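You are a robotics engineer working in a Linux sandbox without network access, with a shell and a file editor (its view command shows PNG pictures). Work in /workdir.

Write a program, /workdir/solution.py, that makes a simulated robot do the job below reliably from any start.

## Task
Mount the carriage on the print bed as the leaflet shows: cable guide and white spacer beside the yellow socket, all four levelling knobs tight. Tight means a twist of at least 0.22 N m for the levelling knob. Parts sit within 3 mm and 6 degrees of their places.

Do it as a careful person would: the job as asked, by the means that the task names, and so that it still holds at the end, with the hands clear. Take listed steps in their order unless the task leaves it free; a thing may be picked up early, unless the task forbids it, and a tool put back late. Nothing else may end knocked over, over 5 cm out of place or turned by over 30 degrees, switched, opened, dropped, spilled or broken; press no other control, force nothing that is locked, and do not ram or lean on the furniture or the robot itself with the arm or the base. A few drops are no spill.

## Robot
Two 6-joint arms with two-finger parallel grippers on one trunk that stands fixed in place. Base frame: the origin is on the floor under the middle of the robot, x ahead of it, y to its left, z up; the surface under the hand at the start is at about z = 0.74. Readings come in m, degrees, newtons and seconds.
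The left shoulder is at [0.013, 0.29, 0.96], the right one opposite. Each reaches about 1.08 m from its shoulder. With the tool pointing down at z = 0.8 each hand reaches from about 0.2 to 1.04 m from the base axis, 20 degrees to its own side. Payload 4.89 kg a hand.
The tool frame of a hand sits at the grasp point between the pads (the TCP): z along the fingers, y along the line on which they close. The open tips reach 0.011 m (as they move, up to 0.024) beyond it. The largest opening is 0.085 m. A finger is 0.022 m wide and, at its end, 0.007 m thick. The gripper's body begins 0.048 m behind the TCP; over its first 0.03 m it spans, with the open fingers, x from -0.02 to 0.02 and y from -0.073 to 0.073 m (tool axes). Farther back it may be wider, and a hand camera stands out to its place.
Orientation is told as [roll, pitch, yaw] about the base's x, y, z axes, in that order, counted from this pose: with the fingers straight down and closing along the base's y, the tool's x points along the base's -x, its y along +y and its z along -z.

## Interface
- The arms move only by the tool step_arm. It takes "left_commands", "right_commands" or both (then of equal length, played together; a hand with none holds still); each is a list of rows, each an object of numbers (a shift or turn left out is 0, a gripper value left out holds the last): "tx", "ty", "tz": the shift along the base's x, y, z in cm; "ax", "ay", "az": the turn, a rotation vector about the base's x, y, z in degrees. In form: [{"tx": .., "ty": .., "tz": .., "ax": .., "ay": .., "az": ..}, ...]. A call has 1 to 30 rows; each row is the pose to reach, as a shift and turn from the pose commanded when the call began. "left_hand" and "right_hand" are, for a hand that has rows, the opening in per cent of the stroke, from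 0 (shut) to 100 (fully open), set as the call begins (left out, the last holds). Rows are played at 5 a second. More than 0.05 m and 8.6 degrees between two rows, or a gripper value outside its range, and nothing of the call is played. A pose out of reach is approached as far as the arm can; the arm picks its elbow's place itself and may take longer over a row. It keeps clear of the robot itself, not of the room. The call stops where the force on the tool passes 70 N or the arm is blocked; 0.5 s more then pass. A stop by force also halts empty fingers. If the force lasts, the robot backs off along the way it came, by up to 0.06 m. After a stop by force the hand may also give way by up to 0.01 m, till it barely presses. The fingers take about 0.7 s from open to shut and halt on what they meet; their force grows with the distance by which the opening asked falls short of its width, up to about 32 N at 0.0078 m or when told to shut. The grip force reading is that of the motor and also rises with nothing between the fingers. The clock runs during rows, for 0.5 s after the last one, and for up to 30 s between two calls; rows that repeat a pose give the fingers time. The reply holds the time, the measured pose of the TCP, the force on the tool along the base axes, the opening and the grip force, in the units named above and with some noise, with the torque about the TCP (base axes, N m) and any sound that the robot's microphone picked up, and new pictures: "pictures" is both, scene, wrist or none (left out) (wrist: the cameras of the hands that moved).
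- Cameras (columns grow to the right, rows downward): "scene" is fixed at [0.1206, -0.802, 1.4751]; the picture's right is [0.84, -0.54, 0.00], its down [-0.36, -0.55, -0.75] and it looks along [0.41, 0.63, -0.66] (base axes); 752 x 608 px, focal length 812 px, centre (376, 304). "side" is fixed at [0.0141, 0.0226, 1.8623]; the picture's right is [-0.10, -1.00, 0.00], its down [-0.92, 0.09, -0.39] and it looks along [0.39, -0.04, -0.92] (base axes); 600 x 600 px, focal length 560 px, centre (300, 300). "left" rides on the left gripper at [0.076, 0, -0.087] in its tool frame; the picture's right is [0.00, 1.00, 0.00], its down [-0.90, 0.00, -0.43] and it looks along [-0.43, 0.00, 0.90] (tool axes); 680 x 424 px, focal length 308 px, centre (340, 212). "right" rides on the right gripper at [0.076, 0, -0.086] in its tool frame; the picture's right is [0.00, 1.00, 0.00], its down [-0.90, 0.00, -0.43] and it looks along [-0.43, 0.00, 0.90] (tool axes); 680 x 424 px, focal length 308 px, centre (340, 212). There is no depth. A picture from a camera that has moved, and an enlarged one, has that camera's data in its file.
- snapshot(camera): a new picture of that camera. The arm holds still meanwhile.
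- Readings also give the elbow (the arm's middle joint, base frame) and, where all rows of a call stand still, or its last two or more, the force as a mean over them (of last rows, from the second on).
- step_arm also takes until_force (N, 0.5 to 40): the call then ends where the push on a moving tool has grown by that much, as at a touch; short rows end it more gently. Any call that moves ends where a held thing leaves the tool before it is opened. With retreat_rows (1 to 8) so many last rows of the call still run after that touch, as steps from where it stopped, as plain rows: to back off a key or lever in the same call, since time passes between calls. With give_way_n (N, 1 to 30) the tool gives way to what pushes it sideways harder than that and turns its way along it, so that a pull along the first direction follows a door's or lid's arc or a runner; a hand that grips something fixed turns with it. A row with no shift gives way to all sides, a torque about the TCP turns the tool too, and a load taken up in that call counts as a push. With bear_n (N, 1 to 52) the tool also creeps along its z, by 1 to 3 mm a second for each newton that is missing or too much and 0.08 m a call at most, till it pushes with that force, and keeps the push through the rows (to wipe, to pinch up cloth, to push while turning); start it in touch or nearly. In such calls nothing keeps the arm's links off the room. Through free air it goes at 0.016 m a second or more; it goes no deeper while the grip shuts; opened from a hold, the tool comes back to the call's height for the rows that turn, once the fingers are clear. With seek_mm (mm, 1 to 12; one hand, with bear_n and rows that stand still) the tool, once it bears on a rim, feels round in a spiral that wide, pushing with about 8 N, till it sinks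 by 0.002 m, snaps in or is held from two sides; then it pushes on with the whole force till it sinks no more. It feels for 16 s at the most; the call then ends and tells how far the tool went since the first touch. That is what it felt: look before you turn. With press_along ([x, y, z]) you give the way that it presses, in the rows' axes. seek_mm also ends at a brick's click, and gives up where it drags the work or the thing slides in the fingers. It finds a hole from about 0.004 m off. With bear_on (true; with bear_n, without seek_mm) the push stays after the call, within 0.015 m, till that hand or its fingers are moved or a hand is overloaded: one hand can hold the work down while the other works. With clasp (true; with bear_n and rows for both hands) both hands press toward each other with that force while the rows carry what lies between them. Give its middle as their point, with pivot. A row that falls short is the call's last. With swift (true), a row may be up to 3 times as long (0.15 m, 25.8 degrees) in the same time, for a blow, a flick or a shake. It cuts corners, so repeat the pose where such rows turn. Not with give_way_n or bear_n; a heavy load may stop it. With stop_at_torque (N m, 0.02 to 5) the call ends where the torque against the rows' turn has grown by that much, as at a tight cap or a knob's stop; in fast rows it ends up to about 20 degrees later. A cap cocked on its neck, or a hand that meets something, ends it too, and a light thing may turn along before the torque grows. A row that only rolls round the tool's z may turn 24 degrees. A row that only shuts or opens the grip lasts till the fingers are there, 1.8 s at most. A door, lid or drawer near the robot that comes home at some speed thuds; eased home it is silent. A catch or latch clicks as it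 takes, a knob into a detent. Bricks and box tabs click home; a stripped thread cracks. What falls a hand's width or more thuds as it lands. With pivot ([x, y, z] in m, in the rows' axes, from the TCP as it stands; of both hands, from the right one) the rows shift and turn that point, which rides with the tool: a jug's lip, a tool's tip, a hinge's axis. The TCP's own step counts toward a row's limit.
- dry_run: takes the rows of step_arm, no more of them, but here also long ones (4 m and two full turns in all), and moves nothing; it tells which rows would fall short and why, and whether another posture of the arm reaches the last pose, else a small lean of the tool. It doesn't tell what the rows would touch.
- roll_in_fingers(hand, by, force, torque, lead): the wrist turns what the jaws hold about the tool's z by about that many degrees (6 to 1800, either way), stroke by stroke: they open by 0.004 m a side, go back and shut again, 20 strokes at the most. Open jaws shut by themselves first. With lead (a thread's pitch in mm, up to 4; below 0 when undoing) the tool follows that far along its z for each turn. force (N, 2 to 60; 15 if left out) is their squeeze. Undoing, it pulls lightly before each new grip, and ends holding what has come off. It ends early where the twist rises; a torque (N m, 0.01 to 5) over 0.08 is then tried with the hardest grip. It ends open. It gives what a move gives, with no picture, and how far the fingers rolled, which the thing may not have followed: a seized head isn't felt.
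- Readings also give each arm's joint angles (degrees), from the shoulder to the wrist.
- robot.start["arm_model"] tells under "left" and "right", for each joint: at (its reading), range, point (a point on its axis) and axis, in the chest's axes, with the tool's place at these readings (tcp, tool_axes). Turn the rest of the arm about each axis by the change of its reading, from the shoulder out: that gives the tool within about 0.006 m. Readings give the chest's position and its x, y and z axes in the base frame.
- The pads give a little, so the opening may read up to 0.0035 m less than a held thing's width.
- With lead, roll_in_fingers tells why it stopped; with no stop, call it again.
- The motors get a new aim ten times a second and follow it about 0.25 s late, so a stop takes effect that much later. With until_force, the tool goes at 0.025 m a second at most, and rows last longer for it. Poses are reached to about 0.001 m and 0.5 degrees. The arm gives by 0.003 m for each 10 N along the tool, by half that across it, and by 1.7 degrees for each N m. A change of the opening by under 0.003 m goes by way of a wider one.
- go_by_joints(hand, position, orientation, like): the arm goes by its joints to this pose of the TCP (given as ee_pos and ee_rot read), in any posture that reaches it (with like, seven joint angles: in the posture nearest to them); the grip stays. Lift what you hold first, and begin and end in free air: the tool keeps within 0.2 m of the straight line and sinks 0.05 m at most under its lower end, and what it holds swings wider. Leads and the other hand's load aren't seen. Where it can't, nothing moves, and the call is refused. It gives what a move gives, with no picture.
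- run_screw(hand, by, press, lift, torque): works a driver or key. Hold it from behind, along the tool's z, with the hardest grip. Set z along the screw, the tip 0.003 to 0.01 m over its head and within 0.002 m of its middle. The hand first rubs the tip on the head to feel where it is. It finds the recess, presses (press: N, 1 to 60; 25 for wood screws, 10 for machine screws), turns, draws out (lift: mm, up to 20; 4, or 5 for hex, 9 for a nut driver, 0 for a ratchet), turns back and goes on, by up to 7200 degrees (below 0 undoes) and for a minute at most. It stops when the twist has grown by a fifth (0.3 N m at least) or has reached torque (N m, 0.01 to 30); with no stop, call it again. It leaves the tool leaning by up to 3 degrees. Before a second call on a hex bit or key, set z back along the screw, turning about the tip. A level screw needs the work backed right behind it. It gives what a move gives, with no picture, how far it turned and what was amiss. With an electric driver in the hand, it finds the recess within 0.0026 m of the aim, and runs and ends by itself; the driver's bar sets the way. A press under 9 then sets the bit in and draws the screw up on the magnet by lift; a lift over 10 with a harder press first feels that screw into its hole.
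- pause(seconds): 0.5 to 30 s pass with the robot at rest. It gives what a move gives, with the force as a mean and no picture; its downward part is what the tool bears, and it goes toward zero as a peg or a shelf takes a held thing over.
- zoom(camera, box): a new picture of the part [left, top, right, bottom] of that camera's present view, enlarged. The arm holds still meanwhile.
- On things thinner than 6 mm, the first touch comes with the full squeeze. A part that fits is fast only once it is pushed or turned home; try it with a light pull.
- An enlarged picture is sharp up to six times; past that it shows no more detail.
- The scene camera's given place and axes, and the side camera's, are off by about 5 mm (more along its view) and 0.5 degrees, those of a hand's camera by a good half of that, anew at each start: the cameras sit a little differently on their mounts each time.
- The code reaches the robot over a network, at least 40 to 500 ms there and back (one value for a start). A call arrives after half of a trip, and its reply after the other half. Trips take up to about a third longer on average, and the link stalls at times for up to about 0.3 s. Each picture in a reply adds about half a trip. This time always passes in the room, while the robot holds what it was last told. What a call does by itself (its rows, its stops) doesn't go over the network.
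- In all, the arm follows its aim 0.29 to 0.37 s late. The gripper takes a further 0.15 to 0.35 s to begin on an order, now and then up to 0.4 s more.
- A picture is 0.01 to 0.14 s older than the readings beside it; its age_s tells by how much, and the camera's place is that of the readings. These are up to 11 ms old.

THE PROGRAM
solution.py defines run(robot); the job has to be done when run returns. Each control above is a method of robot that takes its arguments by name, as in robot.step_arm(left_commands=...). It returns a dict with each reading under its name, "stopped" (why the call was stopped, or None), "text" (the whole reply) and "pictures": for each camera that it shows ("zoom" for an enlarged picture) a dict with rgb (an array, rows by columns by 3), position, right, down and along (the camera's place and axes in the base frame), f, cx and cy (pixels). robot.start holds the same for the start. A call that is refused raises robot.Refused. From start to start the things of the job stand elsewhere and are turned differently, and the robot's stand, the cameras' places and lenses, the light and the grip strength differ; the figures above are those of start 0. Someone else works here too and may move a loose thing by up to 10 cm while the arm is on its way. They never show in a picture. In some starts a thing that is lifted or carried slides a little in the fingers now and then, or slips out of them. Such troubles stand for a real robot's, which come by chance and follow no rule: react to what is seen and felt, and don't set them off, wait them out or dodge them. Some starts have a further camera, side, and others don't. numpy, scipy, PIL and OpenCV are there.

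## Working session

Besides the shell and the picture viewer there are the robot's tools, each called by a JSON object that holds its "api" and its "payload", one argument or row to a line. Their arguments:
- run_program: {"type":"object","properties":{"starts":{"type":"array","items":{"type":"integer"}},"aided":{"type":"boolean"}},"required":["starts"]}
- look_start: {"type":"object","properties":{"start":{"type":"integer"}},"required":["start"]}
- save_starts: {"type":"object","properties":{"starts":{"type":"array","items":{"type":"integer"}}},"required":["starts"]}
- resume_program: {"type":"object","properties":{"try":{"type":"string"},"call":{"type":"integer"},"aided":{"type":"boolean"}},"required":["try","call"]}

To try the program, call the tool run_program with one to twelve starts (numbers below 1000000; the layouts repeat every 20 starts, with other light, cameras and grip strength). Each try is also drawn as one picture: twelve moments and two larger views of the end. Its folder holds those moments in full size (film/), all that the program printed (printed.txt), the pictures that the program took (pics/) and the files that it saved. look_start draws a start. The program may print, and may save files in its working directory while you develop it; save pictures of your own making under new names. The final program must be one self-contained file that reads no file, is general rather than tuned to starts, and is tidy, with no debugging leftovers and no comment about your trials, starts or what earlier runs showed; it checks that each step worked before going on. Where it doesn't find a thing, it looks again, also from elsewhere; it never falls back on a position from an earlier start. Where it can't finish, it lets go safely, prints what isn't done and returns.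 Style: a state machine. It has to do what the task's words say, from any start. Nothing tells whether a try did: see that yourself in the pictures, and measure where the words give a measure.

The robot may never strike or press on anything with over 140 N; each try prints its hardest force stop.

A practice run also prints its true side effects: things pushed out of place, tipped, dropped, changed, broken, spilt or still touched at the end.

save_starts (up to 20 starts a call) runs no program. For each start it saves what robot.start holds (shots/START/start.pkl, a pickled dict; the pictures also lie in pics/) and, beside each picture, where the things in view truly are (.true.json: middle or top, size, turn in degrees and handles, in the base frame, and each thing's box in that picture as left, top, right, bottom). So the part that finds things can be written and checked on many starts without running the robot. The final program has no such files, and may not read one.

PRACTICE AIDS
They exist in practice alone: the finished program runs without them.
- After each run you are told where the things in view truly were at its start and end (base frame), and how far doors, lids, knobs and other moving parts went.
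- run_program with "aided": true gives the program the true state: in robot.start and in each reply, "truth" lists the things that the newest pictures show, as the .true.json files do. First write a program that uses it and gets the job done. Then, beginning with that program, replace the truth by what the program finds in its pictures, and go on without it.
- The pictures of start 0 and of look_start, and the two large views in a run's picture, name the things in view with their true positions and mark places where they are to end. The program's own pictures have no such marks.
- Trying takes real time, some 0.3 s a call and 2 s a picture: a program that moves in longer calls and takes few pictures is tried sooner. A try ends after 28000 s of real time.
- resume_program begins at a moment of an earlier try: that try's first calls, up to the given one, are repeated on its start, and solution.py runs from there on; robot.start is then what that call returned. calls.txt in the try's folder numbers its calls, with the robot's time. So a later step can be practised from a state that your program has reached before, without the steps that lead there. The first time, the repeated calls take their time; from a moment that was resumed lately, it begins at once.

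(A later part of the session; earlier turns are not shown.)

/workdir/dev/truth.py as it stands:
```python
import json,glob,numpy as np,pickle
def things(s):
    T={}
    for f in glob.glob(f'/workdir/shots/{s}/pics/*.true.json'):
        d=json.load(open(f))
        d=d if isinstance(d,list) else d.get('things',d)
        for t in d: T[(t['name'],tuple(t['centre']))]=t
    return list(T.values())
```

```bash
cd /workdir; cat src/c_hand.py src/d_scene.py
```

```text
# ---------------------------------------------------------------- the arms

WRIST_BACK, WRIST_LINK, ARM_OFFSET, ARM_LENGTH = 242.5, 100.0, 133.0, 808.0
WRIST_PLAY = 160.0
FULL_OPENING = 85.5
STILL = np.zeros(6)


def between(start, end, shift=40.0, turn=8.0):
    """Stances from after the start up to the end, in steps no longer than those given."""
    change = end - start
    count = int(np.ceil(max(norm(change[:3]) / shift, norm(change[3:]) / turn, 1e-6)))
    return list(start + change * np.arange(1, count + 1)[:, None] / count)


def along(route, **steps):
    return [stance for start, end in zip(route, route[1:]) for stance in between(start, end, **steps)]


def bare_hand(frame, opening):
    return [Thing(fingers(round(opening)), frame), Thing(HAND_BODY, frame)]


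class Hand:
    """One arm with its gripper, its camera and its load, which is kept in the hand's frame."""

    def __init__(self, robot, side):
        self.robot, self.side = robot, side
        self.outward = 1 if side == "left" else -1
        start = robot.start
        self.shoulder = 1000 * (np.array(start["arm_model"][side]["point"][0]) @ np.array(start["chest axes"])
                                + start["chest position"])
        self.note(start)
        self.lens = start["pictures"][side]
        self.picture_size = np.array(np.shape(self.lens["rgb"])[1::-1])
        self.stated_mount = inv(self.frame) @ camera_frame(self.lens)
        self.mount_error = np.zeros(6)
        self.bed_height = None      # by this arm's readings, once its camera is calibrated
        self.load = None

    def note(self, reply):
        self.reply = reply
        roll, pitch, yaw = self.reading("ee_rot")
        joints = self.reading("joint angles")
        wound = self.outward * (joints[-1] - joints[0])
        self.stance = np.r_[1000 * self.reading("ee_pos"), wound + wrap(yaw - wound), pitch, roll]
        self.frame = frame_at(*self.stance)
        self.width = 1000 * float(self.reading("width"))
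        trace(self)  #D

    def reading(self, name):
        return np.asarray(self.reply[f"{self.side}_{name}"], float)

    def pan(self, stance):
        """The heading of the arm's plane, and how far out in it and how high the wrist is."""
        x, y, z = apply(frame_at(*stance), WRIST_BACK * UP) - self.shoulder
        out = np.sqrt(max(x * x + y * y - ARM_OFFSET ** 2, 0))
        return np.degrees(np.arctan2(y, x) + self.outward * np.arctan2(ARM_OFFSET, out)), out, z

    def may_reach(self, stance):
        pan, out, up = self.pan(stance)
        return (out > np.interp(up, [50, 140], [250, 185]) and np.hypot(out - WRIST_LINK, up) < ARM_LENGTH
                and abs(stance[3] - pan) < WRIST_PLAY)

    def stance_for(self, frame):
        """The stance for a frame, with the wrist wound as little as possible."""
        stance = stance_of(frame)
        pan = self.pan(stance)[0]
        stance[3] = pan + wrap(stance[3] - pan)
        return stance

    def within_reach(self, stance):
        """The stance, moved toward or away from the shoulder as far as is needed."""
        outward = np.r_[(stance[:3] - self.shoulder)[:2], 0]
        stances = [shifted(stance, outward * share) for share in sorted(np.linspace(-0.4, 0.4, 41), key=abs)]
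        return next(filter(self.may_reach, stances), stance)

    @property
    def carried(self):
        return self.load.at(self.frame @ self.load.frame)

    def correct_load_height(self, change):
        """Take the load to be that much higher than was thought, on the camera's line of sight."""
        part = self.carried
        middle = on_sight(apply(self.frame, self.stated_mount[:3, 3]), part.middle, part.middle[2] + change)
        self.load = part.at(inv(self.frame) @ frame_at(*(middle - part.middle)) @ part.frame)

    def solids(self, stance):
        """The hand as it is now, with its load, at another stance."""
        frame = frame_at(*stance)
        return bare_hand(frame, self.width) + ([self.load.at(frame @ self.load.frame)] if self.load else [])

    def steps_to(self, stances):
        """Shift and rotation vector from the present stance to each of those given."""
        turns = [Rotation.from_matrix((frame_at(*stance) @ inv(self.frame))[:3, :3]) for stance in stances]
        return [np.r_[stance[:3] - self.stance[:3], turn.as_rotvec(degrees=True)] for stance, turn in zip(stances, turns)]

    def commands(self, steps):
        rows = [dict(zip(("tx", "ty", "tz", "ax", "ay", "az"), map(float, (*step[:3] / 10, *step[3:])))) for step in steps]
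        return {f"{self.side}_commands": rows}

    def reaches(self, route):
        """Ask the robot whether the arm can pass through these stances."""
        text = self.robot.dry_run(**self.commands(self.steps_to(along([self.stance, *route], shift=400, turn=90))))["text"]
        log('   dry', route[-1], text[text.find('(row'):][:110]) if "fall short" in text else None  #D
        return "fall short" not in text

    def play(self, steps, opening=None, **options):
        """Play rows; tells whether the call was stopped."""
        if opening is not None:
            options[f"{self.side}_hand"] = 100 * min(opening / FULL_OPENING, 1.0)
        self.note(self.robot.step_arm(**self.commands(steps), **options))
        if self.load and self.width < 6:
            self.load = None
            raise Trouble("the part slipped out of the fingers")
        return bool(self.reply["stopped"])

    def go(self, *route, opening=None):
        """Move through free air."""
        stances = along([self.stance, *route]) + [route[-1]] * 2
        for first in range(0, len(stances), 20):
            if self.play(self.steps_to(stances[first:first + 20]), opening):
                raise Trouble(f"the {self.side} hand was stopped on its way")
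        if norm((self.stance - route[-1])[:3]) > 8:
            raise Trouble(f"the {self.side} hand fell short of its aim")

    def settle(self, stance, tolerance, points=(-25 * UP,)):
        """Correct the stance till these points of the hand's frame stand within the tolerance, seen from above."""
        for _ in range(7):
            self.go(stance)
            miss = norm((apply(self.frame, points) - apply(frame_at(*stance), points))[:, :2], axis=1).max()
            if miss < tolerance:
                break
        log('settle', _ + 1, miss)  #D

    def feel(self, stance, force=4.0):
        """Move slowly toward a stance, and stop at a touch."""
        step = max(3.0, norm((stance - self.stance)[:3]) / 28)
        self.play(self.steps_to(between(self.stance, stance, step) + [stance]), until_force=force)

    def seek(self):
        """Press the load down and feel round for the stud."""
        self.play([STILL] * 3, bear_n=8, seek_mm=3, press_along=[0, 0, -1])

    def twist(self, angle, opening, step=24.0, lead=0.0, **options):
        """Set the fingers, give them time, and turn about the upright; tells whether that was stopped."""
        end = np.array([0, 0, lead * angle / 360, 0, 0, angle])
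        return self.play([STILL] * 5 + between(STILL, end, turn=step), opening, **options)

    def grip(self, opening):
        self.play([STILL], opening)

    def release(self, opening):
        self.load = None
        self.grip(opening)

    def pixels(self, stance, points):
        seen = apply(inv(frame_at(*stance) @ self.stated_mount), points)
        return seen[:, :2] / np.maximum(seen[:, 2:], 1.0) * self.lens["f"] + (self.lens["cx"], self.lens["cy"])

    def would_see(self, stance, points, things):
        pixels = self.pixels(stance, points)
        eye = (frame_at(*stance) @ self.stated_mount)[:3, 3]
        return np.all((pixels > 15) & (pixels < self.picture_size - 15), axis=1) & ~hidden(points, eye, things)

    def look(self, points=None):
        """A picture; with points, one enlarged to hold just those."""
        if points is None:
            reply = self.robot.snapshot(camera=self.side)
            picture = reply["pictures"][self.side]
        else:
            pixels = self.pixels(self.stance, points)
            low = np.clip(pixels.min(axis=0) - 25, 0, self.picture_size - 40)
            high = np.clip(pixels.max(axis=0) + 25, low + 40, self.picture_size)
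            reply = self.robot.zoom(camera=self.side, box=[int(edge) for edge in (*low, *high)])
            picture = reply["pictures"]["zoom"]
        view = View(picture, self.stated_mount, self.mount_error, self.width)
        keep(view, self, reply)  #D
        return view


# ---------------------------------------------------------------- the parts and the leaflet's steps

@dataclass(frozen=True)
class Grip:
    """A way to hold a part: the hand's yaws and pitches to it, and where the middle of the tips goes."""
    width: float
    yaws: tuple
    heights: tuple
    y: float = 0.0
    pitches: tuple = (0, 10, -10, 20, -20, 30)
    price: float = 0.0


@dataclass(frozen=True, eq=False)
class Kind:
    name: str
    shape: Shape
    pattern: Pattern
    poses: tuple      # how it may lie where its pattern is found
    turns: tuple      # turns about its own z that leave it as it was
    grips: tuple

    @property
    def is_round(self):
        return len(self.turns) > 2


@dataclass(eq=False)
class Part(Thing):
    kind: Kind


@dataclass(frozen=True)
class Step:
    kind: Kind
    seat: tuple       # in the bed's frame

    def __str__(self):
        return f"the {self.kind.name} at {self.seat[:2]} mm on the bed"


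def spacer_kind(name, shape, pattern):
    lying = [frame_at(z=8, yaw=yaw, pitch=90) @ frame_at(z=-shape.height / 2) for yaw in range(0, 360, 30)]
    return Kind(name, shape, pattern, (np.eye(4), *lying), ALL_ROUND, (Grip(16, ALL_ROUND, (4, 6.5, 9)),))


ALL_ROUND = tuple(range(0, 360, 15))
LYING_GRIP = Grip(16, (0, 180), (7.5, 8.5), pitches=(-30, -35, -25))
THE_GUIDE = Kind("cable guide", GUIDE, GUIDE_PATTERN, tuple(frame_at(yaw=yaw) @ frame_at(y=-11.5) for yaw in (0, 180)),
                 (0,), (Grip(24, (90, -90), (4.5, 7, 9.5), y=24), Grip(20, (0, 180), (7, 9.5), y=24, price=3)))
THE_WHITE = spacer_kind("white spacer", WHITE_SPACER, WHITE_PATTERN)
THE_ORANGE = spacer_kind("orange spacer", ORANGE_SPACER, ORANGE_PATTERN)
THE_CARRIAGE = Kind("carriage", CARRIAGE, CARRIAGE_PATTERN, (np.eye(4),), (0, 180), (Grip(20, (90, -90), (8, 11)),))
THE_KNOB = Kind("levelling knob", KNOB, KNOB_PATTERN, (np.eye(4),), ALL_ROUND, (Grip(39.5, ALL_ROUND, (4, 6.5, 9)),))
KINDS = (THE_CARRIAGE, THE_KNOB, THE_GUIDE, THE_ORANGE, THE_WHITE)      # each masks those after it

STEPS = (Step(THE_GUIDE, (*STUDS[0], 0)),
         Step(THE_WHITE, (*STUDS[0], GUIDE.prisms[0].high)),
         *(Step(THE_ORANGE, (*STUDS[i], 0)) for i in (1, 3, 2)),
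         Step(THE_CARRIAGE, (0, 0, CARRIAGE_SEAT)),
         *(Step(THE_KNOB, (*STUDS[i], KNOB_SEAT)) for i in (0, 2, 1, 3)))


def apart(first, second):
    return norm((first.middle - second.middle)[:2])


# ---------------------------------------------------------------- what is known of the table

class Scene:
    def __init__(self):
        self.bed = self.leaflet = None
        self.trays, self.loose, self.done = [], [], []

    @property
    def level(self):
        return self.bed.place[2] - BED_THICKNESS if self.bed else TABLE_GUESS

    def seated(self, step):
        return Part(step.kind.shape, self.bed.frame @ frame_at(*step.seat), step.kind)

    @property
    def landmarks(self):
        """The leaflet, the socket and what is mounted: things that hide others or look like them."""
        socket = Thing(Shape((SOCKET,)), self.bed.frame)
        return [thing for thing in (self.leaflet, socket, *map(self.seated, self.done)) if thing]

    def obstacles(self, but=None):
        things = (Thing(TABLE, frame_at(z=self.level)), self.bed, self.leaflet, *self.trays, *self.loose,
                  *(self.seated(step) for step in self.done if step is not but))
        return Obstacles([thing for thing in things if thing and thing is not but])

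    def resting(self, view, frame):
        """A frame found in the view, moved along the line of sight onto whatever bears it."""
        floors = [(self.seated(step), prism) for step in self.done if step.kind is THE_CARRIAGE
                  for prism in CARRIAGE.prisms[:3]]
        floors += [(self.bed, BED.prisms[0]), *((tray, TRAY.prisms[1]) for tray in self.trays)]
        for thing, prism in floors:
            place = on_sight(view.eye, frame[:3, 3], thing.place[2] + prism.high)
            if prism.side_distance(apply(inv(thing.frame), place)) < 0:
                return frame_at(*place, yaw_of(frame))
        return frame_at(*on_sight(view.eye, frame[:3, 3], self.level), yaw_of(frame))

    def identify(self, view, kind, frame):
        """The part in that one of its poses which fits the picture best, or None if none fits."""
        fits = []
        for pose in kind.poses:
            turn = 0 if kind.is_round and tilt_of(pose) < 45 else 12
            part = Part(kind.shape, self.resting(view, frame) @ pose, kind)
            fits.append(refine(view, part, (5, 5, 0, 0, 0, turn), coarsest=4))
            if not turn and fits[-1][1] > 0.33:
                break
        part, agreement = max(fits, key=lambda fit: fit[1])
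        log('   seen', kind.name, part.middle, round(yaw_of(part.frame)), round(tilt_of(part.frame)), round(fits[0][1], 2), agreement)  #D
        return part if agreement > 0.12 else None

    def note_trays(self, views, centre, half):
        found = [match for view in views for match in search(view, TRAY_PATTERN, np.r_[centre, self.level], half)]
        fresh = []
        for frame, _ in sorted(found, key=lambda match: -match[1]):
            tray = Thing(TRAY, frame)
            if all(apart(tray, other) > 200 for other in (self.bed, *fresh)):
                fresh.append(tray)
        self.trays = fresh + [tray for tray in self.trays if all(apart(tray, other) > 200 for other in fresh)]
        log('trays', [stance_of(t.frame)[:4] for t in self.trays])  #D

    def note_parts(self, view, centre, half):
        """Bring the trays' edges and the loose parts round a place up to date; gives the parts seen."""
        self.trays = [refine(view, tray, (3, 3, 0, 0, 0, 1), others=self.loose, tint=not_wood)[0] for tray in self.trays]
        log('   trays', [stance_of(t.frame)[:4] for t in self.trays])  #D
        wanted = {step.kind for step in STEPS if step not in self.done}
        seen = []
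        for kind in (kind for kind in KINDS if kind in wanted):
            behind = [thing for thing in self.landmarks + seen if thing.shape is not CARRIAGE or kind is THE_WHITE]
            matches = search(view, kind.pattern, np.r_[centre, self.level + 2], half, behind)
            seen += filter(None, (self.identify(view, kind, frame) for frame, _ in matches))
        self.loose = seen + [part for part in self.loose if all(other.distance(part.middle) > 6 for other in seen)]
        return seen

    def note_bed(self, view, others=()):
        """Bring the bed's frame up to date; tells whether the view fixed it."""
        for spans, enough in (((2.5, 1.5), 6), ((15, 6, 3, 1.5), 15)):
            frame, agreeing = fit_bed(view, self.bed.frame, [*self.landmarks, *others], spans)
            log('bed', len(agreeing), firmness(agreeing), (stance_of(frame) - stance_of(self.bed.frame))[:4])  #D
            if len(agreeing) >= 45 and firmness(agreeing) >= enough:
                self.bed = self.bed.at(frame)
                return True
        return False


# ---------------------------------------------------------------- planning

GRASP_ROOM = 8.0      # how much wider than the part the fingers come down
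OVER_STUDS = 14.0     # how far over the studs' tops things are carried
KNOB_OPENING = 50.0


@dataclass(frozen=True, eq=False)
class Plan:
    """Where the hand takes or leaves a part, with the fingers' opening there."""
    stance: np.ndarray
    opening: float
    drop: float = 0.0      # how far the part sinks by itself once it is let go


def cheapest(offers, surcharge):
    """The plans of (price, plan) offers, by price plus surcharge; a surcharge of None rules a plan out."""
    heap = [(price, False, index) for index, (price, _) in enumerate(offers)]
    heapq.heapify(heap)
    while heap:
        price, complete, index = heapq.heappop(heap)
        if complete:
            yield offers[index][1]
        elif (extra := surcharge(offers[index][1])) is not None:
            heapq.heappush(heap, (price + extra, True, index))


def held_as(part, stance):
    """The part in the frame of a hand that has gripped it from this stance; a spacer has either end up."""
    frame = inv(frame_at(*stance)) @ part.frame
    return part.at(frame if frame[2, 2] > 0 else frame @ frame_at(z=part.shape.height, pitch=180))


def grasps(scene, hand, part, failed):
    """Ways to take a part that keep clear of everything else, the best first."""
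    base, grips = part.frame, part.kind.grips
    if tilt_of(part.frame) > 45:
        base, grips = frame_at(*(part.middle - 8 * UP), yaw_of(part.frame @ frame_at(pitch=-90))), (LYING_GRIP,)
    offers = []
    for grip in grips:
        for yaw, pitch, height, offset in product(grip.yaws, grip.pitches, grip.heights, (0, -3, 3, -6, 6)):
            tips = base @ frame_at(y=grip.y) @ frame_at(yaw=yaw) @ frame_at(offset, 0, height, pitch=pitch)
            stance = hand.stance_for(tips @ frame_at(z=finger_length(grip.width)))
            price = (grip.price + abs(pitch - grip.pitches[0]) / 10 + (height - grip.heights[0]) / 3 + abs(offset) / 6
                     + abs(stance[3]) / 200 + 3 * sum(abs(stance[3] - other[3]) < 25 for other in failed))
            offers.append((price, Plan(stance, grip.width + GRASP_ROOM)))
    others, itself = scene.obstacles(but=part), Obstacles([part])

    def surcharge(plan):
        if not hand.may_reach(plan.stance):
            return None
        frame = frame_at(*plan.stance)
        opened, shut = bare_hand(frame, plan.opening), bare_hand(frame, plan.opening - GRASP_ROOM)
        gap = min(others.gap(*opened, shut[0]), itself.gap(*opened))
        return max(0.0, 3.5 - gap) if gap > 1.2 else None

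    return cheapest(offers, surcharge)


def line_in_sight(scene, hand, stance, load):
    """How firmly a picture from this stance would fix the bed."""
    frame = frame_at(*stance)
    things = [*scene.landmarks, bare_hand(frame, 40)[0], *([load.at(frame @ load.frame)] if load else [])]
    inner, outer = (hand.would_see(stance, apply(scene.bed.frame, LINE_POINTS + side * LINE_NORMALS), things)
                    for side in (-2.5, 2.5))
    return firmness(inner & outer)


def rest_height(step):
    """How high over the bed a part comes to rest when it is slid onto its stud."""
    return step.seat[2] + (THREAD_LENGTH if step.kind is THE_KNOB else 0)


def over_stud(step, plan, gap):
    return raised(plan.stance, STUD_TOP + gap - rest_height(step) - plan.drop)


def mounts(scene, hand, load, width, step):
    """Ways to put a load onto its stud, the best first."""
    offers = []
    for turn, (drop, room) in product(step.kind.turns, ((0, 7), (0, 4), (2, 7), (4, 7), (6, 7))):
        rest = scene.bed.frame @ frame_at(*step.seat[:2], rest_height(step) + drop, turn)
        stance = hand.stance_for(rest @ inv(load.frame))
        offers.append((abs(stance[3] - hand.stance[3]) / 100 + 0.8 * drop + (7 - room) / 3, Plan(stance, width + room, drop)))
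    obstacles = scene.obstacles()

    def surcharge(plan):
        over = over_stud(step, plan, OVER_STUDS)
        if not (hand.may_reach(plan.stance) and hand.may_reach(over)):
            return None
        gap = obstacles.gap(*bare_hand(frame_at(*plan.stance), plan.opening))
        return max(0.0, 3 - gap) + max(0, 25 - line_in_sight(scene, hand, over, load)) / 10 if gap > 0 else None

    return cheapest(offers, surcharge)


def bed_viewpoints(scene, hand, near):
    """Stances near the one given from which the bed is seen past the load, the best first."""
    obstacles = scene.obstacles()
    stances = [shifted(near, 0.3 * abs(ahead) * UP + ahead * heading(near[3])) for ahead in (-30, -60, 40, -90, 80)]
    free = [stance for stance in stances if hand.may_reach(stance) and obstacles.gap(*hand.solids(stance)) > 6]
    log('viewpoints', [line_in_sight(scene, hand, stance, hand.load) for stance in [near, *free]])  #D
    return sorted([near, *free], key=lambda stance: -min(line_in_sight(scene, hand, stance, hand.load), 20))


def sweeps(scene, hand, step):
    """Runs of stances, in the order of turning, through which the hand can screw a knob down; the longest first."""
    knob = scene.seated(step)
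    middle = np.r_[knob.place + (THE_KNOB.grips[0].heights[0] + finger_length(40)) * UP, 0, 0, 0]
    stances = [middle + [0, 0, 0, hand.pan(middle)[0] - 24 * turn, 0, 0] for turn in range(-6, 7)]
    obstacles = scene.obstacles(but=step)
    free = [hand.may_reach(stance) and obstacles.gap(*bare_hand(frame_at(*stance), KNOB_OPENING)) > 2 for stance in stances]
    for count in range(len(stances), 3, -1):
        for first in range(len(stances) - count + 1):
            if all(free[first:first + count]):
                yield stances[first:first + count]


def lifted(scene, hand, stance):
    """The stance, raised till the hand and its load pass over everything but the leaflet."""
    lowest = min(thing.skin[:, 2].min() for thing in hand.solids(stance))
    return raised(stance, max(0.0, scene.level + BED_THICKNESS + STUD_TOP + OVER_STUDS - lowest))


def route_to(scene, hand, goal):
    """Stances that lead up, across and down to the goal, clear of everything."""
    start, end = lifted(scene, hand, hand.stance), lifted(scene, hand, goal)
    obstacles = scene.obstacles()
    margin = min(7.0, *(obstacles.gap(*hand.solids(stance)) - 1 for stance in (start, end)))
    for back, up in ((0, 0), (0, 30), (80, 30), (-80, 30), (160, 60), (0, 150), (100, 150), (0, 300), (150, 300)):
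        detour = [hand.within_reach(shifted(stance, [-back, 0, up])) for stance in (start, end) if up]
        route = [start, *detour, end]
        if (all(obstacles.gap(*hand.solids(stance)) > margin for stance in along(route, shift=15))
                and hand.reaches([*route, goal])):
            log('route', (back, up), goal) if up else None  #D
            return [*route, goal]
    return None
```

```bash
cd /workdir; cat src/e_job.py
```

```text
# ---------------------------------------------------------------- the job

# Viewpoints are (x, y, height over the table, yaw, pitch). All but the first lie round the bed's
# middle, and their y and yaw are those for the right hand.
OVERVIEWS = tuple((500, y, 390, 0, pitch) for y in (-100, 150, -350) for pitch in (20, -12))
LEAFLET_VIEWS = ((40, -30, 360, 0, -12), (0, -180, 380, 0, -15), (0, 120, 380, 0, -15))
BED_VIEWS = ((30, 0, 260, 0, 8), (40, -50, 260, 45, 8))
CALIBRATION_VIEWS = ((70, -100, 210, 0, 22), (90, 30, 190, 80, 10), (-70, -60, 100, 90, 0), (-60, 80, 210, 0, -18),
                     (60, 70, 100, 0, 0), (80, -30, 190, -80, 10), (40, -80, 100, -90, 0))
SURVEYS = (((30, -330, 320, 0, 25), (30, -330, 320, 0, 0)),
           ((30, -80, 320, 0, 25), (30, -80, 320, 0, 0)),
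           ((-40, -400, 320, 60, 20), (150, -250, 320, -50, 15)),
           ((30, 220, 320, 0, 25), (30, 220, 320, 0, 0)))

SNUG_TORQUE, TIGHT_TORQUE = 0.1, 0.35
TROUBLES_PER_STEP, INSERT_TRIES = 6, 4


class State(Enum):
    RISE = auto()
    FIND_BED = auto()
    FIND_LEAFLET = auto()
    MEASURE_BED = auto()
    RECHECK = auto()
    CHOOSE = auto()
    SURVEY = auto()
    APPROACH = auto()
    GRASP = auto()
    CARRY = auto()
    REGRIP = auto()
    INSERT = auto()
    CHECK = auto()
    TIGHTEN = auto()
    INSPECT = auto()
    RECOVER = auto()
    WITHDRAW = auto()
    END = auto()


class Job:
    """The state machine; each state has a method of its name, which gives the next state."""

    def __init__(self, robot):
        self.robot = robot
        self.left, self.right = Hand(robot, "left"), Hand(robot, "right")
        self.hand = self.right
        self.scene = Scene()
        self.tight = []
        self.part = self.origin = None
        self.troubles, self.misses, self.failed_grasps = 0, 0, []

    def run(self):
        state = State.RISE
        while state is not State.END:
            log('STATE', state.name, self.step)  #D
            try:
                state = getattr(self, state.name.lower())()
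            except (Trouble, self.robot.Refused) as trouble:
                print(f"Trouble in {state.name}: {trouble}")
                log(f"Trouble in {state.name}: {trouble}")  #D
                self.troubles += 1
                if state is State.WITHDRAW:
                    break
                state = State.RECOVER if self.troubles <= TROUBLES_PER_STEP else State.WITHDRAW
        self.report()

    def report(self):
        undone = [f"{step} is not mounted" for step in STEPS if step not in self.scene.done]
        undone += [f"{step} is not tight" for step in self.scene.done if self.needs_tightening(step)]
        print("Not done: " + "; ".join(undone) if undone else "The carriage is mounted and all four knobs are tight.")

    def needs_tightening(self, step):
        return step.kind is THE_KNOB and step not in self.tight

    @property
    def step(self):
        """The first step that is not finished."""
        return next((step for step in STEPS if step not in self.scene.done or self.needs_tightening(step)), None)

    def step_finished(self):
        self.troubles, self.failed_grasps = 0, []
        return State.CHOOSE

    # ------------------------------------------------------------ moving about

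    def travel(self, goal, opening=None):
        route = route_to(self.scene, self.hand, goal)
        if route is None:
            raise Trouble(f"the {self.hand.side} hand finds no clear way")
        self.hand.go(*route, opening=opening)

    def park(self):
        hand = self.hand
        self.travel(np.r_[hand.shoulder[:2] + [330, 100 * hand.outward], self.scene.level + 410, 0, 0, 0])

    def use(self, hand):
        if hand is not self.hand:
            self.park()
            self.hand = hand

    def hand_for(self, place):
        return self.left if place[1] > self.scene.bed.place[1] + 150 else self.right

    def views_from(self, viewpoints, centre, points=None):
        """Pictures from those of the viewpoints that the hand can get to."""
        hand, mirror = self.hand, -self.hand.outward
        for x, y, height, yaw, pitch in viewpoints:
            stance = np.array([centre[0] + x, centre[1] + mirror * y, self.scene.level + height, mirror * yaw, pitch, 0])
            if route := route_to(self.scene, hand, hand.within_reach(stance)):
                hand.go(*route, opening=FULL_OPENING)
                yield hand.look(points)

    def calibrate_camera(self):
        """Learn how the camera sits on the hand from views of the bed."""
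        hand, scene = self.hand, self.scene
        if hand.bed_height is None:
            views = list(self.views_from(CALIBRATION_VIEWS, scene.bed.place, apply(scene.bed.frame, LINE_POINTS)))
            result = calibrate(views, scene.bed.frame) if len(views) >= 5 else None
            if result is None:
                raise Trouble("the views of the bed disagree")
            scene.bed.frame, hand.mount_error = result
            hand.bed_height = scene.bed.place[2]
        scene.bed.frame[2, 3] = hand.bed_height

    def update_bed(self, near):
        """See from near this stance where exactly the bed stands now."""
        hand = self.hand
        for stance in bed_viewpoints(self.scene, hand, near)[:4]:
            self.travel(stance)
            if self.scene.note_bed(hand.look(), [hand.carried] if hand.load else []):
                return
        raise Trouble("the bed is not where it was")

    def measure_load(self):
        """See how the part sits in the fingers; it is taken to have slid only if that fits clearly better."""
        hand = self.hand
        part, axes = hand.carried, frame_at(yaw=hand.stance[3])[:3, :3]
        view = hand.look(part.skin)
        turn = 0 if part.kind.is_round else 1
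        slid, slid_fit = refine(view, part, (4, 1, 4, 0, 8, turn), axes, coarsest=4)
        level = part.at(frame_at(*(on_sight(view.eye, slid.middle, part.middle[2]) - part.middle)) @ part.frame)
        steady, steady_fit = max((refine(view, start, (1.5, 0.7, 0.4, 0, 0.5, turn), axes, coarsest=coarsest)
                                  for start, coarsest in ((part, 2), (level, 0.5))), key=lambda fit: fit[1])
        log_load(hand, view, steady, steady_fit, slid, slid_fit)  #D
        if max(steady_fit, slid_fit) < 0.15:
            raise Trouble(f"the {part.kind.name} is not seen in the fingers")
        hand.load = part.at(inv(view.hand) @ (slid if slid_fit > steady_fit + 0.05 else steady).frame)

    def set_down(self, places):
        """Put the load down at the first of these frames that the hand can get to."""
        hand, scene = self.hand, self.scene
        obstacles, opening = scene.obstacles(), hand.width + GRASP_ROOM
        for frame in places:
            stance = hand.stance_for(frame @ inv(hand.load.frame))
            if obstacles.gap(*bare_hand(frame_at(*stance), opening)) > 0 and (route := route_to(scene, hand, raised(stance, 20))):
                hand.go(*route)
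                hand.feel(raised(stance, -4))
                scene.loose.append(hand.carried)
                hand.release(opening)
                return
        raise Trouble("there is no place to put the part down")

    # ------------------------------------------------------------ the states

    def rise(self):
        for hand in (self.left, self.right):
            hand.go(raised(hand.stance, max(0.0, TABLE_GUESS + 400 - hand.stance[2])))
        self.hand = self.left
        return State.FIND_BED

    def find_bed(self):
        scene, known = self.scene, self.scene.bed
        self.use(self.right)
        pattern, centre, half = BED_PATTERN, np.array([600, 0, scene.level + BED_THICKNESS]), 500
        if scene.done:
            pattern, centre, half = replace(BED_PATTERN, enough=0.55), known.place, 130
        for view in self.views_from(OVERVIEWS, (0, 0)):
            if found := search(view, pattern, centre, half):
                frame = found[0][0]
                log('bed pattern', stance_of(frame), found[0][1])  #D
                break
        else:
            raise Trouble("the bed is nowhere to be seen")
        if scene.done:
            frame = frame @ frame_at(yaw=90 * round((yaw_of(known.frame) - yaw_of(frame)) / 90))
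        scene.bed = Thing(BED, frame)
        return State.FIND_LEAFLET

    def find_leaflet(self):
        scene = self.scene
        for view in self.views_from(LEAFLET_VIEWS, scene.bed.place):
            if found := search(view, LEAFLET_PATTERN, scene.bed.place + [260, 0, -BED_THICKNESS], 200):
                scene.leaflet = Thing(LEAFLET, found[0][0] @ frame_at(pitch=-LEAFLET_SLOPE))
                log('leaflet', stance_of(scene.leaflet.frame), found[0][1])  #D
                break
        return State.MEASURE_BED

    def measure_bed(self):
        """Find the bed's exact place and, while nothing is mounted, which way its socket lies."""
        scene = self.scene
        if self.hand.bed_height:
            self.calibrate_camera()
        for view in self.views_from(BED_VIEWS, scene.bed.place, apply(scene.bed.frame, 1.3 * LINE_POINTS)):
            frame, agreeing = fit_bed(view, scene.bed.frame, sink=0 if self.hand.bed_height else 10)
            log('bed found', stance_of(frame), len(agreeing), firmness(agreeing))  #D
            if firmness(agreeing) >= 15 and (scene.done or (frame := turned_to_socket(view, frame)) is not None):
                scene.bed.frame = frame
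                self.calibrate_camera()
                return State.RECHECK if self.troubles else State.CHOOSE
        raise Trouble("the bed's line or its socket is not seen")

    def recheck(self):
        """After a trouble, the part may be on its stud all the same."""
        step = self.step
        if step and step not in self.scene.done:
            if self.in_place(step, rest_height(step), self.hand.look(self.scene.seated(step).skin)):
                self.scene.done.append(step)
        return State.CHOOSE

    def choose(self):
        step = self.step
        if step is None:
            return State.INSPECT
        if step in self.scene.done:
            return State.TIGHTEN
        seat = self.scene.seated(step)
        parts = [part for part in self.scene.loose if part.kind is step.kind]
        self.part = min(parts, key=lambda part: apart(part, seat) + 1000 * (tilt_of(part.frame) > 45), default=None)
        return State.APPROACH if self.part else State.SURVEY

    def survey(self):
        scene, kind = self.scene, self.step.kind
        self.use(self.left if kind is THE_CARRIAGE else self.right)
        self.calibrate_camera()
        for viewpoints in SURVEYS:
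            views = list(self.views_from(viewpoints, scene.bed.place))
            centre = self.hand.stance[:2]
            scene.note_trays(views, centre, 250)
            for view in views:
                scene.note_parts(view, centre, 330)
            if any(part.kind is kind for part in scene.loose):
                return State.CHOOSE
        raise Trouble(f"no {kind.name} is to be seen")

    def approach(self):
        """Look at the part from close by, as it may have been moved."""
        scene, part = self.scene, self.part
        self.use(self.hand_for(part.place))
        self.calibrate_camera()
        plan = self.best_grasp()
        self.travel(self.hand.within_reach(shifted(plan.stance, 90 * frame_at(*plan.stance)[:3, 2])), plan.opening)
        seen = scene.note_parts(self.hand.look(), part.middle[:2], 130)
        self.part = next((other for other in seen if other.kind is part.kind and apart(other, part) < 14), None)
        if self.part is None:
            raise Trouble(f"the {part.kind.name} is not where it was")
        return State.GRASP

    def best_grasp(self):
        """The best grasp within reach, if possible one with which the part can be mounted."""
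        hand, scene, spare = self.hand, self.scene, None
        for _, plan in zip(range(40), grasps(scene, hand, self.part, self.failed_grasps)):
            load = held_as(self.part, plan.stance)
            mountable = any(mounts(scene, hand, load, plan.opening - GRASP_ROOM, self.step))
            if (mountable or not spare) and route_to(scene, hand, plan.stance):
                if mountable:
                    return plan
                spare = plan
        if not spare:
            raise Trouble(f"there is no room to grip the {self.part.kind.name}")
        return spare

    def grasp(self):
        hand, part = self.hand, self.part
        plan = self.best_grasp()
        log('grasp', plan.stance, plan.opening)  #D
        above = raised(plan.stance, 22)
        self.travel(above, plan.opening)
        seen, agreement = refine(hand.look(part.skin), part, (2, 2, 0, 0, 0, 0 if part.kind.is_round else 3))
        log('still there', seen.middle - part.middle, agreement)  #D
        if agreement < 0.2 or apart(seen, part) > 2.5:
            raise Trouble(f"the {part.kind.name} is not where it was")
        hand.settle(above, 0.9)
        self.failed_grasps.append(plan.stance)
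        hand.feel(plan.stance)
        if hand.stance[2] - plan.stance[2] > 3.5:
            raise Trouble(f"the fingers met something beside the {part.kind.name}")
        hand.grip(0)
        log('shut', hand.width, hand.stance - plan.stance, hand.reading('grasp_force'))  #D
        if not -3.5 < hand.width - (plan.opening - GRASP_ROOM) < 1.5:
            hand.grip(plan.opening)
            raise Trouble(f"the fingers did not close on the {part.kind.name} as they should")
        self.failed_grasps.pop()
        load = held_as(part, plan.stance)
        miss = apply(inv(hand.frame), plan.stance[:3])
        hand.load = load.at(frame_at(miss[0], 0, miss[2]) @ load.frame)
        self.origin, self.misses = hand.carried.frame, 0
        self.scene.loose.remove(part)
        return State.CARRY

    def best_mount(self):
        hand, step = self.hand, self.step
        plans = mounts(self.scene, hand, hand.load, hand.width, step)
        return next((plan for _, plan in zip(range(12), plans) if route_to(self.scene, hand, plan.stance)), None)

    def carry(self):
        """Bring the part near its stud, and measure both the bed and the part."""
        plan = self.best_mount()
        if plan is None:
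            return State.REGRIP
        self.update_bed(over_stud(self.step, plan, OVER_STUDS))
        self.measure_load()
        return State.INSERT

    def regrip(self):
        """Put the part down where it is free all round, to take it anew."""
        places = [self.origin]
        if self.step.kind in (THE_GUIDE, THE_WHITE, THE_ORANGE):
            places = [self.scene.bed.frame @ frame_at(yaw=yaw) for yaw in range(0, 360, 45)] + places
        self.set_down(places)
        self.troubles += 1
        return State.CHOOSE if self.troubles <= TROUBLES_PER_STEP else State.WITHDRAW

    def insert(self):
        hand, step = self.hand, self.step
        plan = self.best_mount()
        if plan is None:
            return State.REGRIP
        entry, touch = over_stud(step, plan, 4), over_stud(step, plan, 0)
        self.travel(entry)
        hand.settle(entry, 0.6, apply(hand.load.frame, [(x, y, 0) for x, y, *_ in step.kind.shape.holes]))
        bottom = raised(plan.stance, 0 if plan.drop else -2)
        hand.feel(bottom, force=8 if step.kind.is_round else 4)
        log('insert', plan.stance, plan.opening, plan.drop, 'left', hand.stance[2] - plan.stance[2], 'of', entry[2] - plan.stance[2], 'off', apply(inv(self.scene.seated(step).frame), hand.carried.place), hand.reading('ft_force'))  #D
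        on_top = abs(hand.stance[2] - touch[2]) < 6
        as_expected = abs(hand.stance[2] - touch[2]) < 1.8
        if on_top and self.misses + as_expected > (step.kind is THE_CARRIAGE):
            hand.seek()
            log('seek', hand.stance - plan.stance)  #D
        if touch[2] - 6 > hand.stance[2] > plan.stance[2] + 2.5:
            hand.feel(raised(hand.stance, bottom[2] - hand.stance[2]), force=10)
            log('push', hand.stance - plan.stance)  #D
        if hand.stance[2] < plan.stance[2] + 2.5:
            hand.release(plan.opening)
            return State.CHECK
        if 1.8 < abs(hand.stance[2] - touch[2]) < 6:
            hand.correct_load_height(touch[2] - hand.stance[2])
        self.misses += 1
        if self.misses >= INSERT_TRIES:
            raise Trouble(f"the {step.kind.name} does not go onto its stud")
        return State.CARRY

    def in_place(self, step, height, view):
        """Does the picture show the part on its stud at this height?"""
        scene = self.scene
        expected = scene.seated(Step(step.kind, (*step.seat[:2], height)))
        others = [thing for thing in scene.landmarks if apart(thing, expected) > 1 or thing.shape is not expected.shape]
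        part, agreement = refine(view, expected, (1.5, 1.5, 0, 0, 0, 0 if step.kind.is_round else 4), others=others)
        miss = stance_of(inv(expected.frame) @ part.frame)
        log('in place', step, miss[:4], agreement)  #D
        return agreement > 0.21 and norm(miss[:2]) < 2.2 and abs(miss[3]) < 5

    def check(self):
        hand, step = self.hand, self.step
        for height in (55, 40):
            hand.go(hand.within_reach(raised(hand.stance, height)))
            if self.in_place(step, rest_height(step), hand.look(self.scene.seated(step).skin)):
                self.scene.done.append(step)
                return self.step_finished()
        raise Trouble(f"{step} is not in its place")

    def tighten(self):
        hand, scene, step = self.hand, self.scene, self.step
        self.update_bed(hand.stance)
        for sweep in sweeps(scene, hand, step):
            route = route_to(scene, hand, raised(sweep[0], THREAD_LENGTH + 20))
            if route and hand.reaches([*route, *sweep]):
                break
        else:
            raise Trouble("there is no room to turn the knob")
        log('sweep', sweep[0], sweep[-1][3])  #D
        hand.go(*route, opening=KNOB_OPENING)
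        hand.settle(route[-1], 0.7)
        hand.feel(raised(sweep[0], THREAD_LENGTH))
        self.screw_down(sweep[0][3], sweep[-1][3])
        hand.grip(KNOB_OPENING)
        self.update_bed(hand.within_reach(raised(hand.stance, 55)))
        if not self.in_place(step, KNOB_SEAT, hand.look(scene.seated(step).skin)):
            raise Trouble(f"{step} has not gone down")
        self.tight.append(step)
        return self.step_finished()

    def screw_down(self, first_yaw, last_yaw):
        """Run the knob down with a light grip, then pull it tight with the hardest one."""
        hand, turned = self.hand, 0.0
        while turned < 1.5 * 360 * THREAD_LENGTH / THREAD_PITCH:
            start = hand.stance[3]
            snug = hand.twist(last_yaw - start, 35, lead=THREAD_PITCH, stop_at_torque=SNUG_TORQUE)
            turned += max(start - hand.stance[3], 45)
            log('stroke', turned, snug, hand.stance, hand.width, hand.reading('ft_force'), hand.reading('ft_torque'))  #D
            hand.twist(first_yaw - hand.stance[3], KNOB_OPENING)
            if snug and self.pull_tight():
                return
        raise Trouble("the knob does not get tight")

    def pull_tight(self):
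        """Tells whether the knob stood the full torque twice."""
        hand, stops = self.hand, 0
        for _ in range(3):
            start = hand.stance[3]
            hand.grip(0)
            stops += hand.twist(-45, 0, step=2.5, stop_at_torque=TIGHT_TORQUE)
            log('pull', start - hand.stance[3], stops, hand.width, hand.reading('grasp_force'), hand.reading('ft_force'), hand.reading('ft_torque'))  #D
            hand.grip(KNOB_OPENING)
            if stops == 2:
                return True
            hand.twist(start - hand.stance[3], KNOB_OPENING)
        return False

    def inspect(self):
        """A last look at the whole."""
        scene = self.scene
        for view in self.views_from(BED_VIEWS, scene.bed.place, apply(scene.bed.frame, 1.1 * LINE_POINTS)):
            scene.note_bed(view)
            doubtful = [step for step in STEPS if step.kind not in (THE_WHITE, THE_ORANGE)
                        and not self.in_place(step, step.seat[2], view)]
            if not doubtful:
                return State.WITHDRAW
        print("The last look did not confirm " + ", ".join(map(str, doubtful)))
        return State.WITHDRAW

    def let_go(self):
        hand = self.hand
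        if hand.load:
            hand.grip(0)
            self.set_down([self.origin])
        hand.go(lifted(self.scene, hand, hand.stance))

    def recover(self):
        """Empty the hand, forget where the loose things were and look at everything anew."""
        self.let_go()
        self.scene.loose = []
        return State.FIND_BED

    def withdraw(self):
        self.let_go()
        self.park()
        return State.END


def run(robot):
    Job(robot).run()
```

```bash
cd /workdir; cat dev/devlog.py dev/lib.py dev/runv.py dev/sub.py; cat dev/survey.py; ls runs | tail -20; ls shots | head -50
```

```text
np.set_printoptions(precision=2, suppress=True, linewidth=220)
import warnings; warnings.simplefilter('always')
_T = [0.0, 0]
def log(*a):
    with open('log.txt', 'a') as f: print('[%.0f]' % _T[0], *[round(x, 2) if isinstance(x, float) else x for x in a], file=f)
def trace(hand):
    r = hand.reply
    _T[0] = r['time']
    odd = [l for l in r['text'].split('\n') if not l.startswith(('left_', 'right_', 'chest', 'time', 'left joints', 'right joints', 'truth')) and l.strip()]
    if odd and r['time'] > 0: log('   >>', ' | '.join(odd)[:230].replace("; the commanded pose now lies on the row's line, as far along as the tool got", '').replace('; the commanded pose is now the measured one', '').replace('the force on the tool changed by as much as was asked', 'touch'))
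_N = [0]
_TRUTH = [None]
def keep(view, hand, reply):
    import pickle
    _N[0] += 1
    _TRUTH[0] = reply.get('truth')
    log('PIC', _N[0], hand.side, hand.stance, hand.width)
    job = _JOB[0]
    fr = lambda t: t and t.frame
    with open('views.pkl', 'ab') as f:
        pickle.dump(dict(n=_N[0], side=hand.side, mount=hand.stated_mount, error=hand.mount_error, width=hand.width, load=hand.load and (hand.load.kind.name, hand.load.frame),
                         truth=_TRUTH[0], bed=fr(job.scene.bed), leaflet=fr(job.scene.leaflet), trays=[t.frame for t in job.scene.trays], stance=hand.stance,
                         loose=[(p.kind.name, p.frame) for p in job.scene.loose], done=[STEPS.index(s) for s in job.scene.done]), f)
def brief(part, frame):
    f = inv(frame) @ part.frame
    return np.r_[apply(inv(frame), part.middle), np.degrees(np.arctan2(f[0, 2], f[2, 2]))].round(1)
def log_load(hand, view, steady, a, slid, b):
    t = ''
    if _TRUTH[0]:
        th = min(_TRUTH[0], key=lambda t: norm(1000 * np.array(t['centre']) - hand.carried.middle))
        mid = hand.carried.middle if hand.load.kind is not THE_GUIDE else apply(hand.carried.frame, [0, 11.5, 7.5])
        t = ('TRUE-was', ((1000 * np.array(th['centre']) - mid) @ view.hand[:3, :3]).round(1), th['tilt'])
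    w = brief(hand.carried, hand.frame)
    log('load', w, 'steady', (brief(steady, view.hand) - w).round(1), a, 'slid', (brief(slid, view.hand) - w).round(1), b, *t)
_JOB = [None]
def run(robot):
    _JOB[0] = Job(robot)
    _JOB[0].run()
import sys, json, pickle, glob, time
import numpy as np
from PIL import Image
np.set_printoptions(precision=2,suppress=True,linewidth=200)
def log(*a): print(*a)
for f in sorted(glob.glob('/workdir/src/[a-z]_*.py')): exec(compile(open(f).read(),f,'exec'))
from truth import things
def load(path):
    path=path[:-4] if path.endswith('.png') else path
    d=json.load(open(path+'.json'))
    d['rgb']=np.array(Image.open(path+'.png').convert('RGB'))
    return d
def stated(s,side):
    S=pickle.load(open(f'/workdir/shots/{s}/start.pkl','rb'))
    r,p,y=S[side+'_ee_rot']
    return inv(frame_at(*1000*np.array(S[side+'_ee_pos']),y,p,r))@camera_frame(S['pictures'][side])
def draw(view,things_,im=None,colour=(0,255,0),gain=1,others=()):
    if im is None: im=np.ascontiguousarray(np.clip(255*(view.rgb/255*gain)**0.7,0,255).astype(np.uint8))
    for t in things_:
        own,_=t.shape.edges(apply(inv(t.frame),view.eye)); P=apply(t.frame,own)
        P=P[view.shows(P)&~hidden(P,view.eye,[t,view.fingers,*others])]
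        for u in view.project(P): im[int(u[1]),int(u[0])]=colour; im[int(u[1]),int(u[0])+1]=colour
    return im
def tile(ims,cols,out='/tmp/m.png',sc=1):
    if sc!=1: ims=[cv2.resize(i,None,fx=sc,fy=sc,interpolation=cv2.INTER_AREA) for i in ims]
    h=max(i.shape[0] for i in ims); w=max(i.shape[1] for i in ims); rows=(len(ims)+cols-1)//cols
    W=np.zeros((rows*h,cols*w,3),np.uint8)
    for j,i in enumerate(ims): W[j//cols*h:j//cols*h+i.shape[0],j%cols*w:j%cols*w+i.shape[1]]=i
    Image.fromarray(W).save(out)
from lib import *
import os
def run_views(name):
    D=f'/workdir/runs/{name}/'
    fs=[f for f in sorted(glob.glob(D+'pics/*.png')) if not os.path.basename(f).startswith('000')]
    out={}
    with open(D+'views.pkl','rb') as f:
        for p in fs:
            try: d=pickle.load(f)
            except EOFError: break
            d['file']=p; out[d['n']]=d
    return out
def get(R,n):
    d=R[n]; return View(load(d['file']),d['mount'],d['error'],d['width'])
if __name__=='__main__':
    R=run_views(sys.argv[1]); ims=[draw(get(R,int(n)),[]) for n in sys.argv[4:]]
    tile(ims,int(sys.argv[2]),sc=float(sys.argv[3]))
def scene_of(d):
    sc=Scene(); sc.bed=Thing(BED,d['bed']) if d['bed'] is not None else None
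    sc.leaflet=Thing(LEAFLET,d['leaflet']) if d['leaflet'] is not None else None
    sc.trays=[Thing(TRAY,f) for f in d['trays']]; K={k.name:k for k in KINDS}
    sc.loose=[Part(K[n].shape,f,K[n]) for n,f in d['loose']]; sc.done=[STEPS[i] for i in d['done']]
    return sc
def load_of(d,v):
    K={k.name:k for k in KINDS}
    return [Part(K[d['load'][0]].shape,v.hand@d['load'][1],K[d['load'][0]])] if d['load'] else []
def line_pic(R,n,bed=None):
    d=R[n]; v=get(R,n); sc=scene_of(d); bed=sc.bed.frame if bed is None else bed; oth=[*sc.landmarks,*load_of(d,v)]
    im=draw(v,[]); P=apply(bed,LINE_POINTS); ok=v.shows(P)&~hidden(P,v.eye,[v.fingers,*oth])
    for u in v.project(P[ok]): cv2.circle(im,(int(u[0]),int(u[1])),1,(255,0,255),-1)
    for u in trace_line(v,bed,8,oth)[1]: cv2.circle(im,(int(u[0]),int(u[1])),1,(0,255,0),-1)
    return im
def sub(f,a,b):
    f='/workdir/src/'+f; s=open(f).read(); assert s.count(a)==1,(f,a,s.count(a)); open(f,'w').write(s.replace(a,b))
from lib import *
import os
def views(s):
    """name -> list of View"""
    D=f'/workdir/runs/012_start{s}/' if s<10 else f'/workdir/runs/013_start{s}/'
    txt=open(D+('printed.txt' if s<10 else 'log.txt')).read()
    tags=[l.split('PIC ')[1].split()[:3] for l in txt.splitlines() if 'PIC ' in l]
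    fs=[f for f in sorted(glob.glob(D+'pics/*.png')) if not os.path.basename(f).startswith('000')]
    assert len(fs)==len(tags),(s,len(fs),len(tags))
    M={k:stated(s,k) for k in('left','right')}
    return [(n,View(load(f),M[side],np.zeros(6),float(w))) for (n,side,w),f in zip(tags,fs)]
if __name__=='__main__':
    ims=[]
    for s in map(int,sys.argv[2:]):
        ims+=[v.rgb.astype(np.uint8) for n,v in views(s) if n in sys.argv[1].split(',')]
    tile(ims,3,sc=0.85)
013_start13
013_start14
013_start15
013_start16
013_start17
013_start18
013_start19
014_start0
014_start5
015_start0
015_start5
016_start0
016_start5
016_start7
017_start0
017_start5
017_start7
018_start7
019_start0
019_start5
0
1
10
11
12
13
14
15
16
17
18
19
2
3
4
5
6
7
8
9
```

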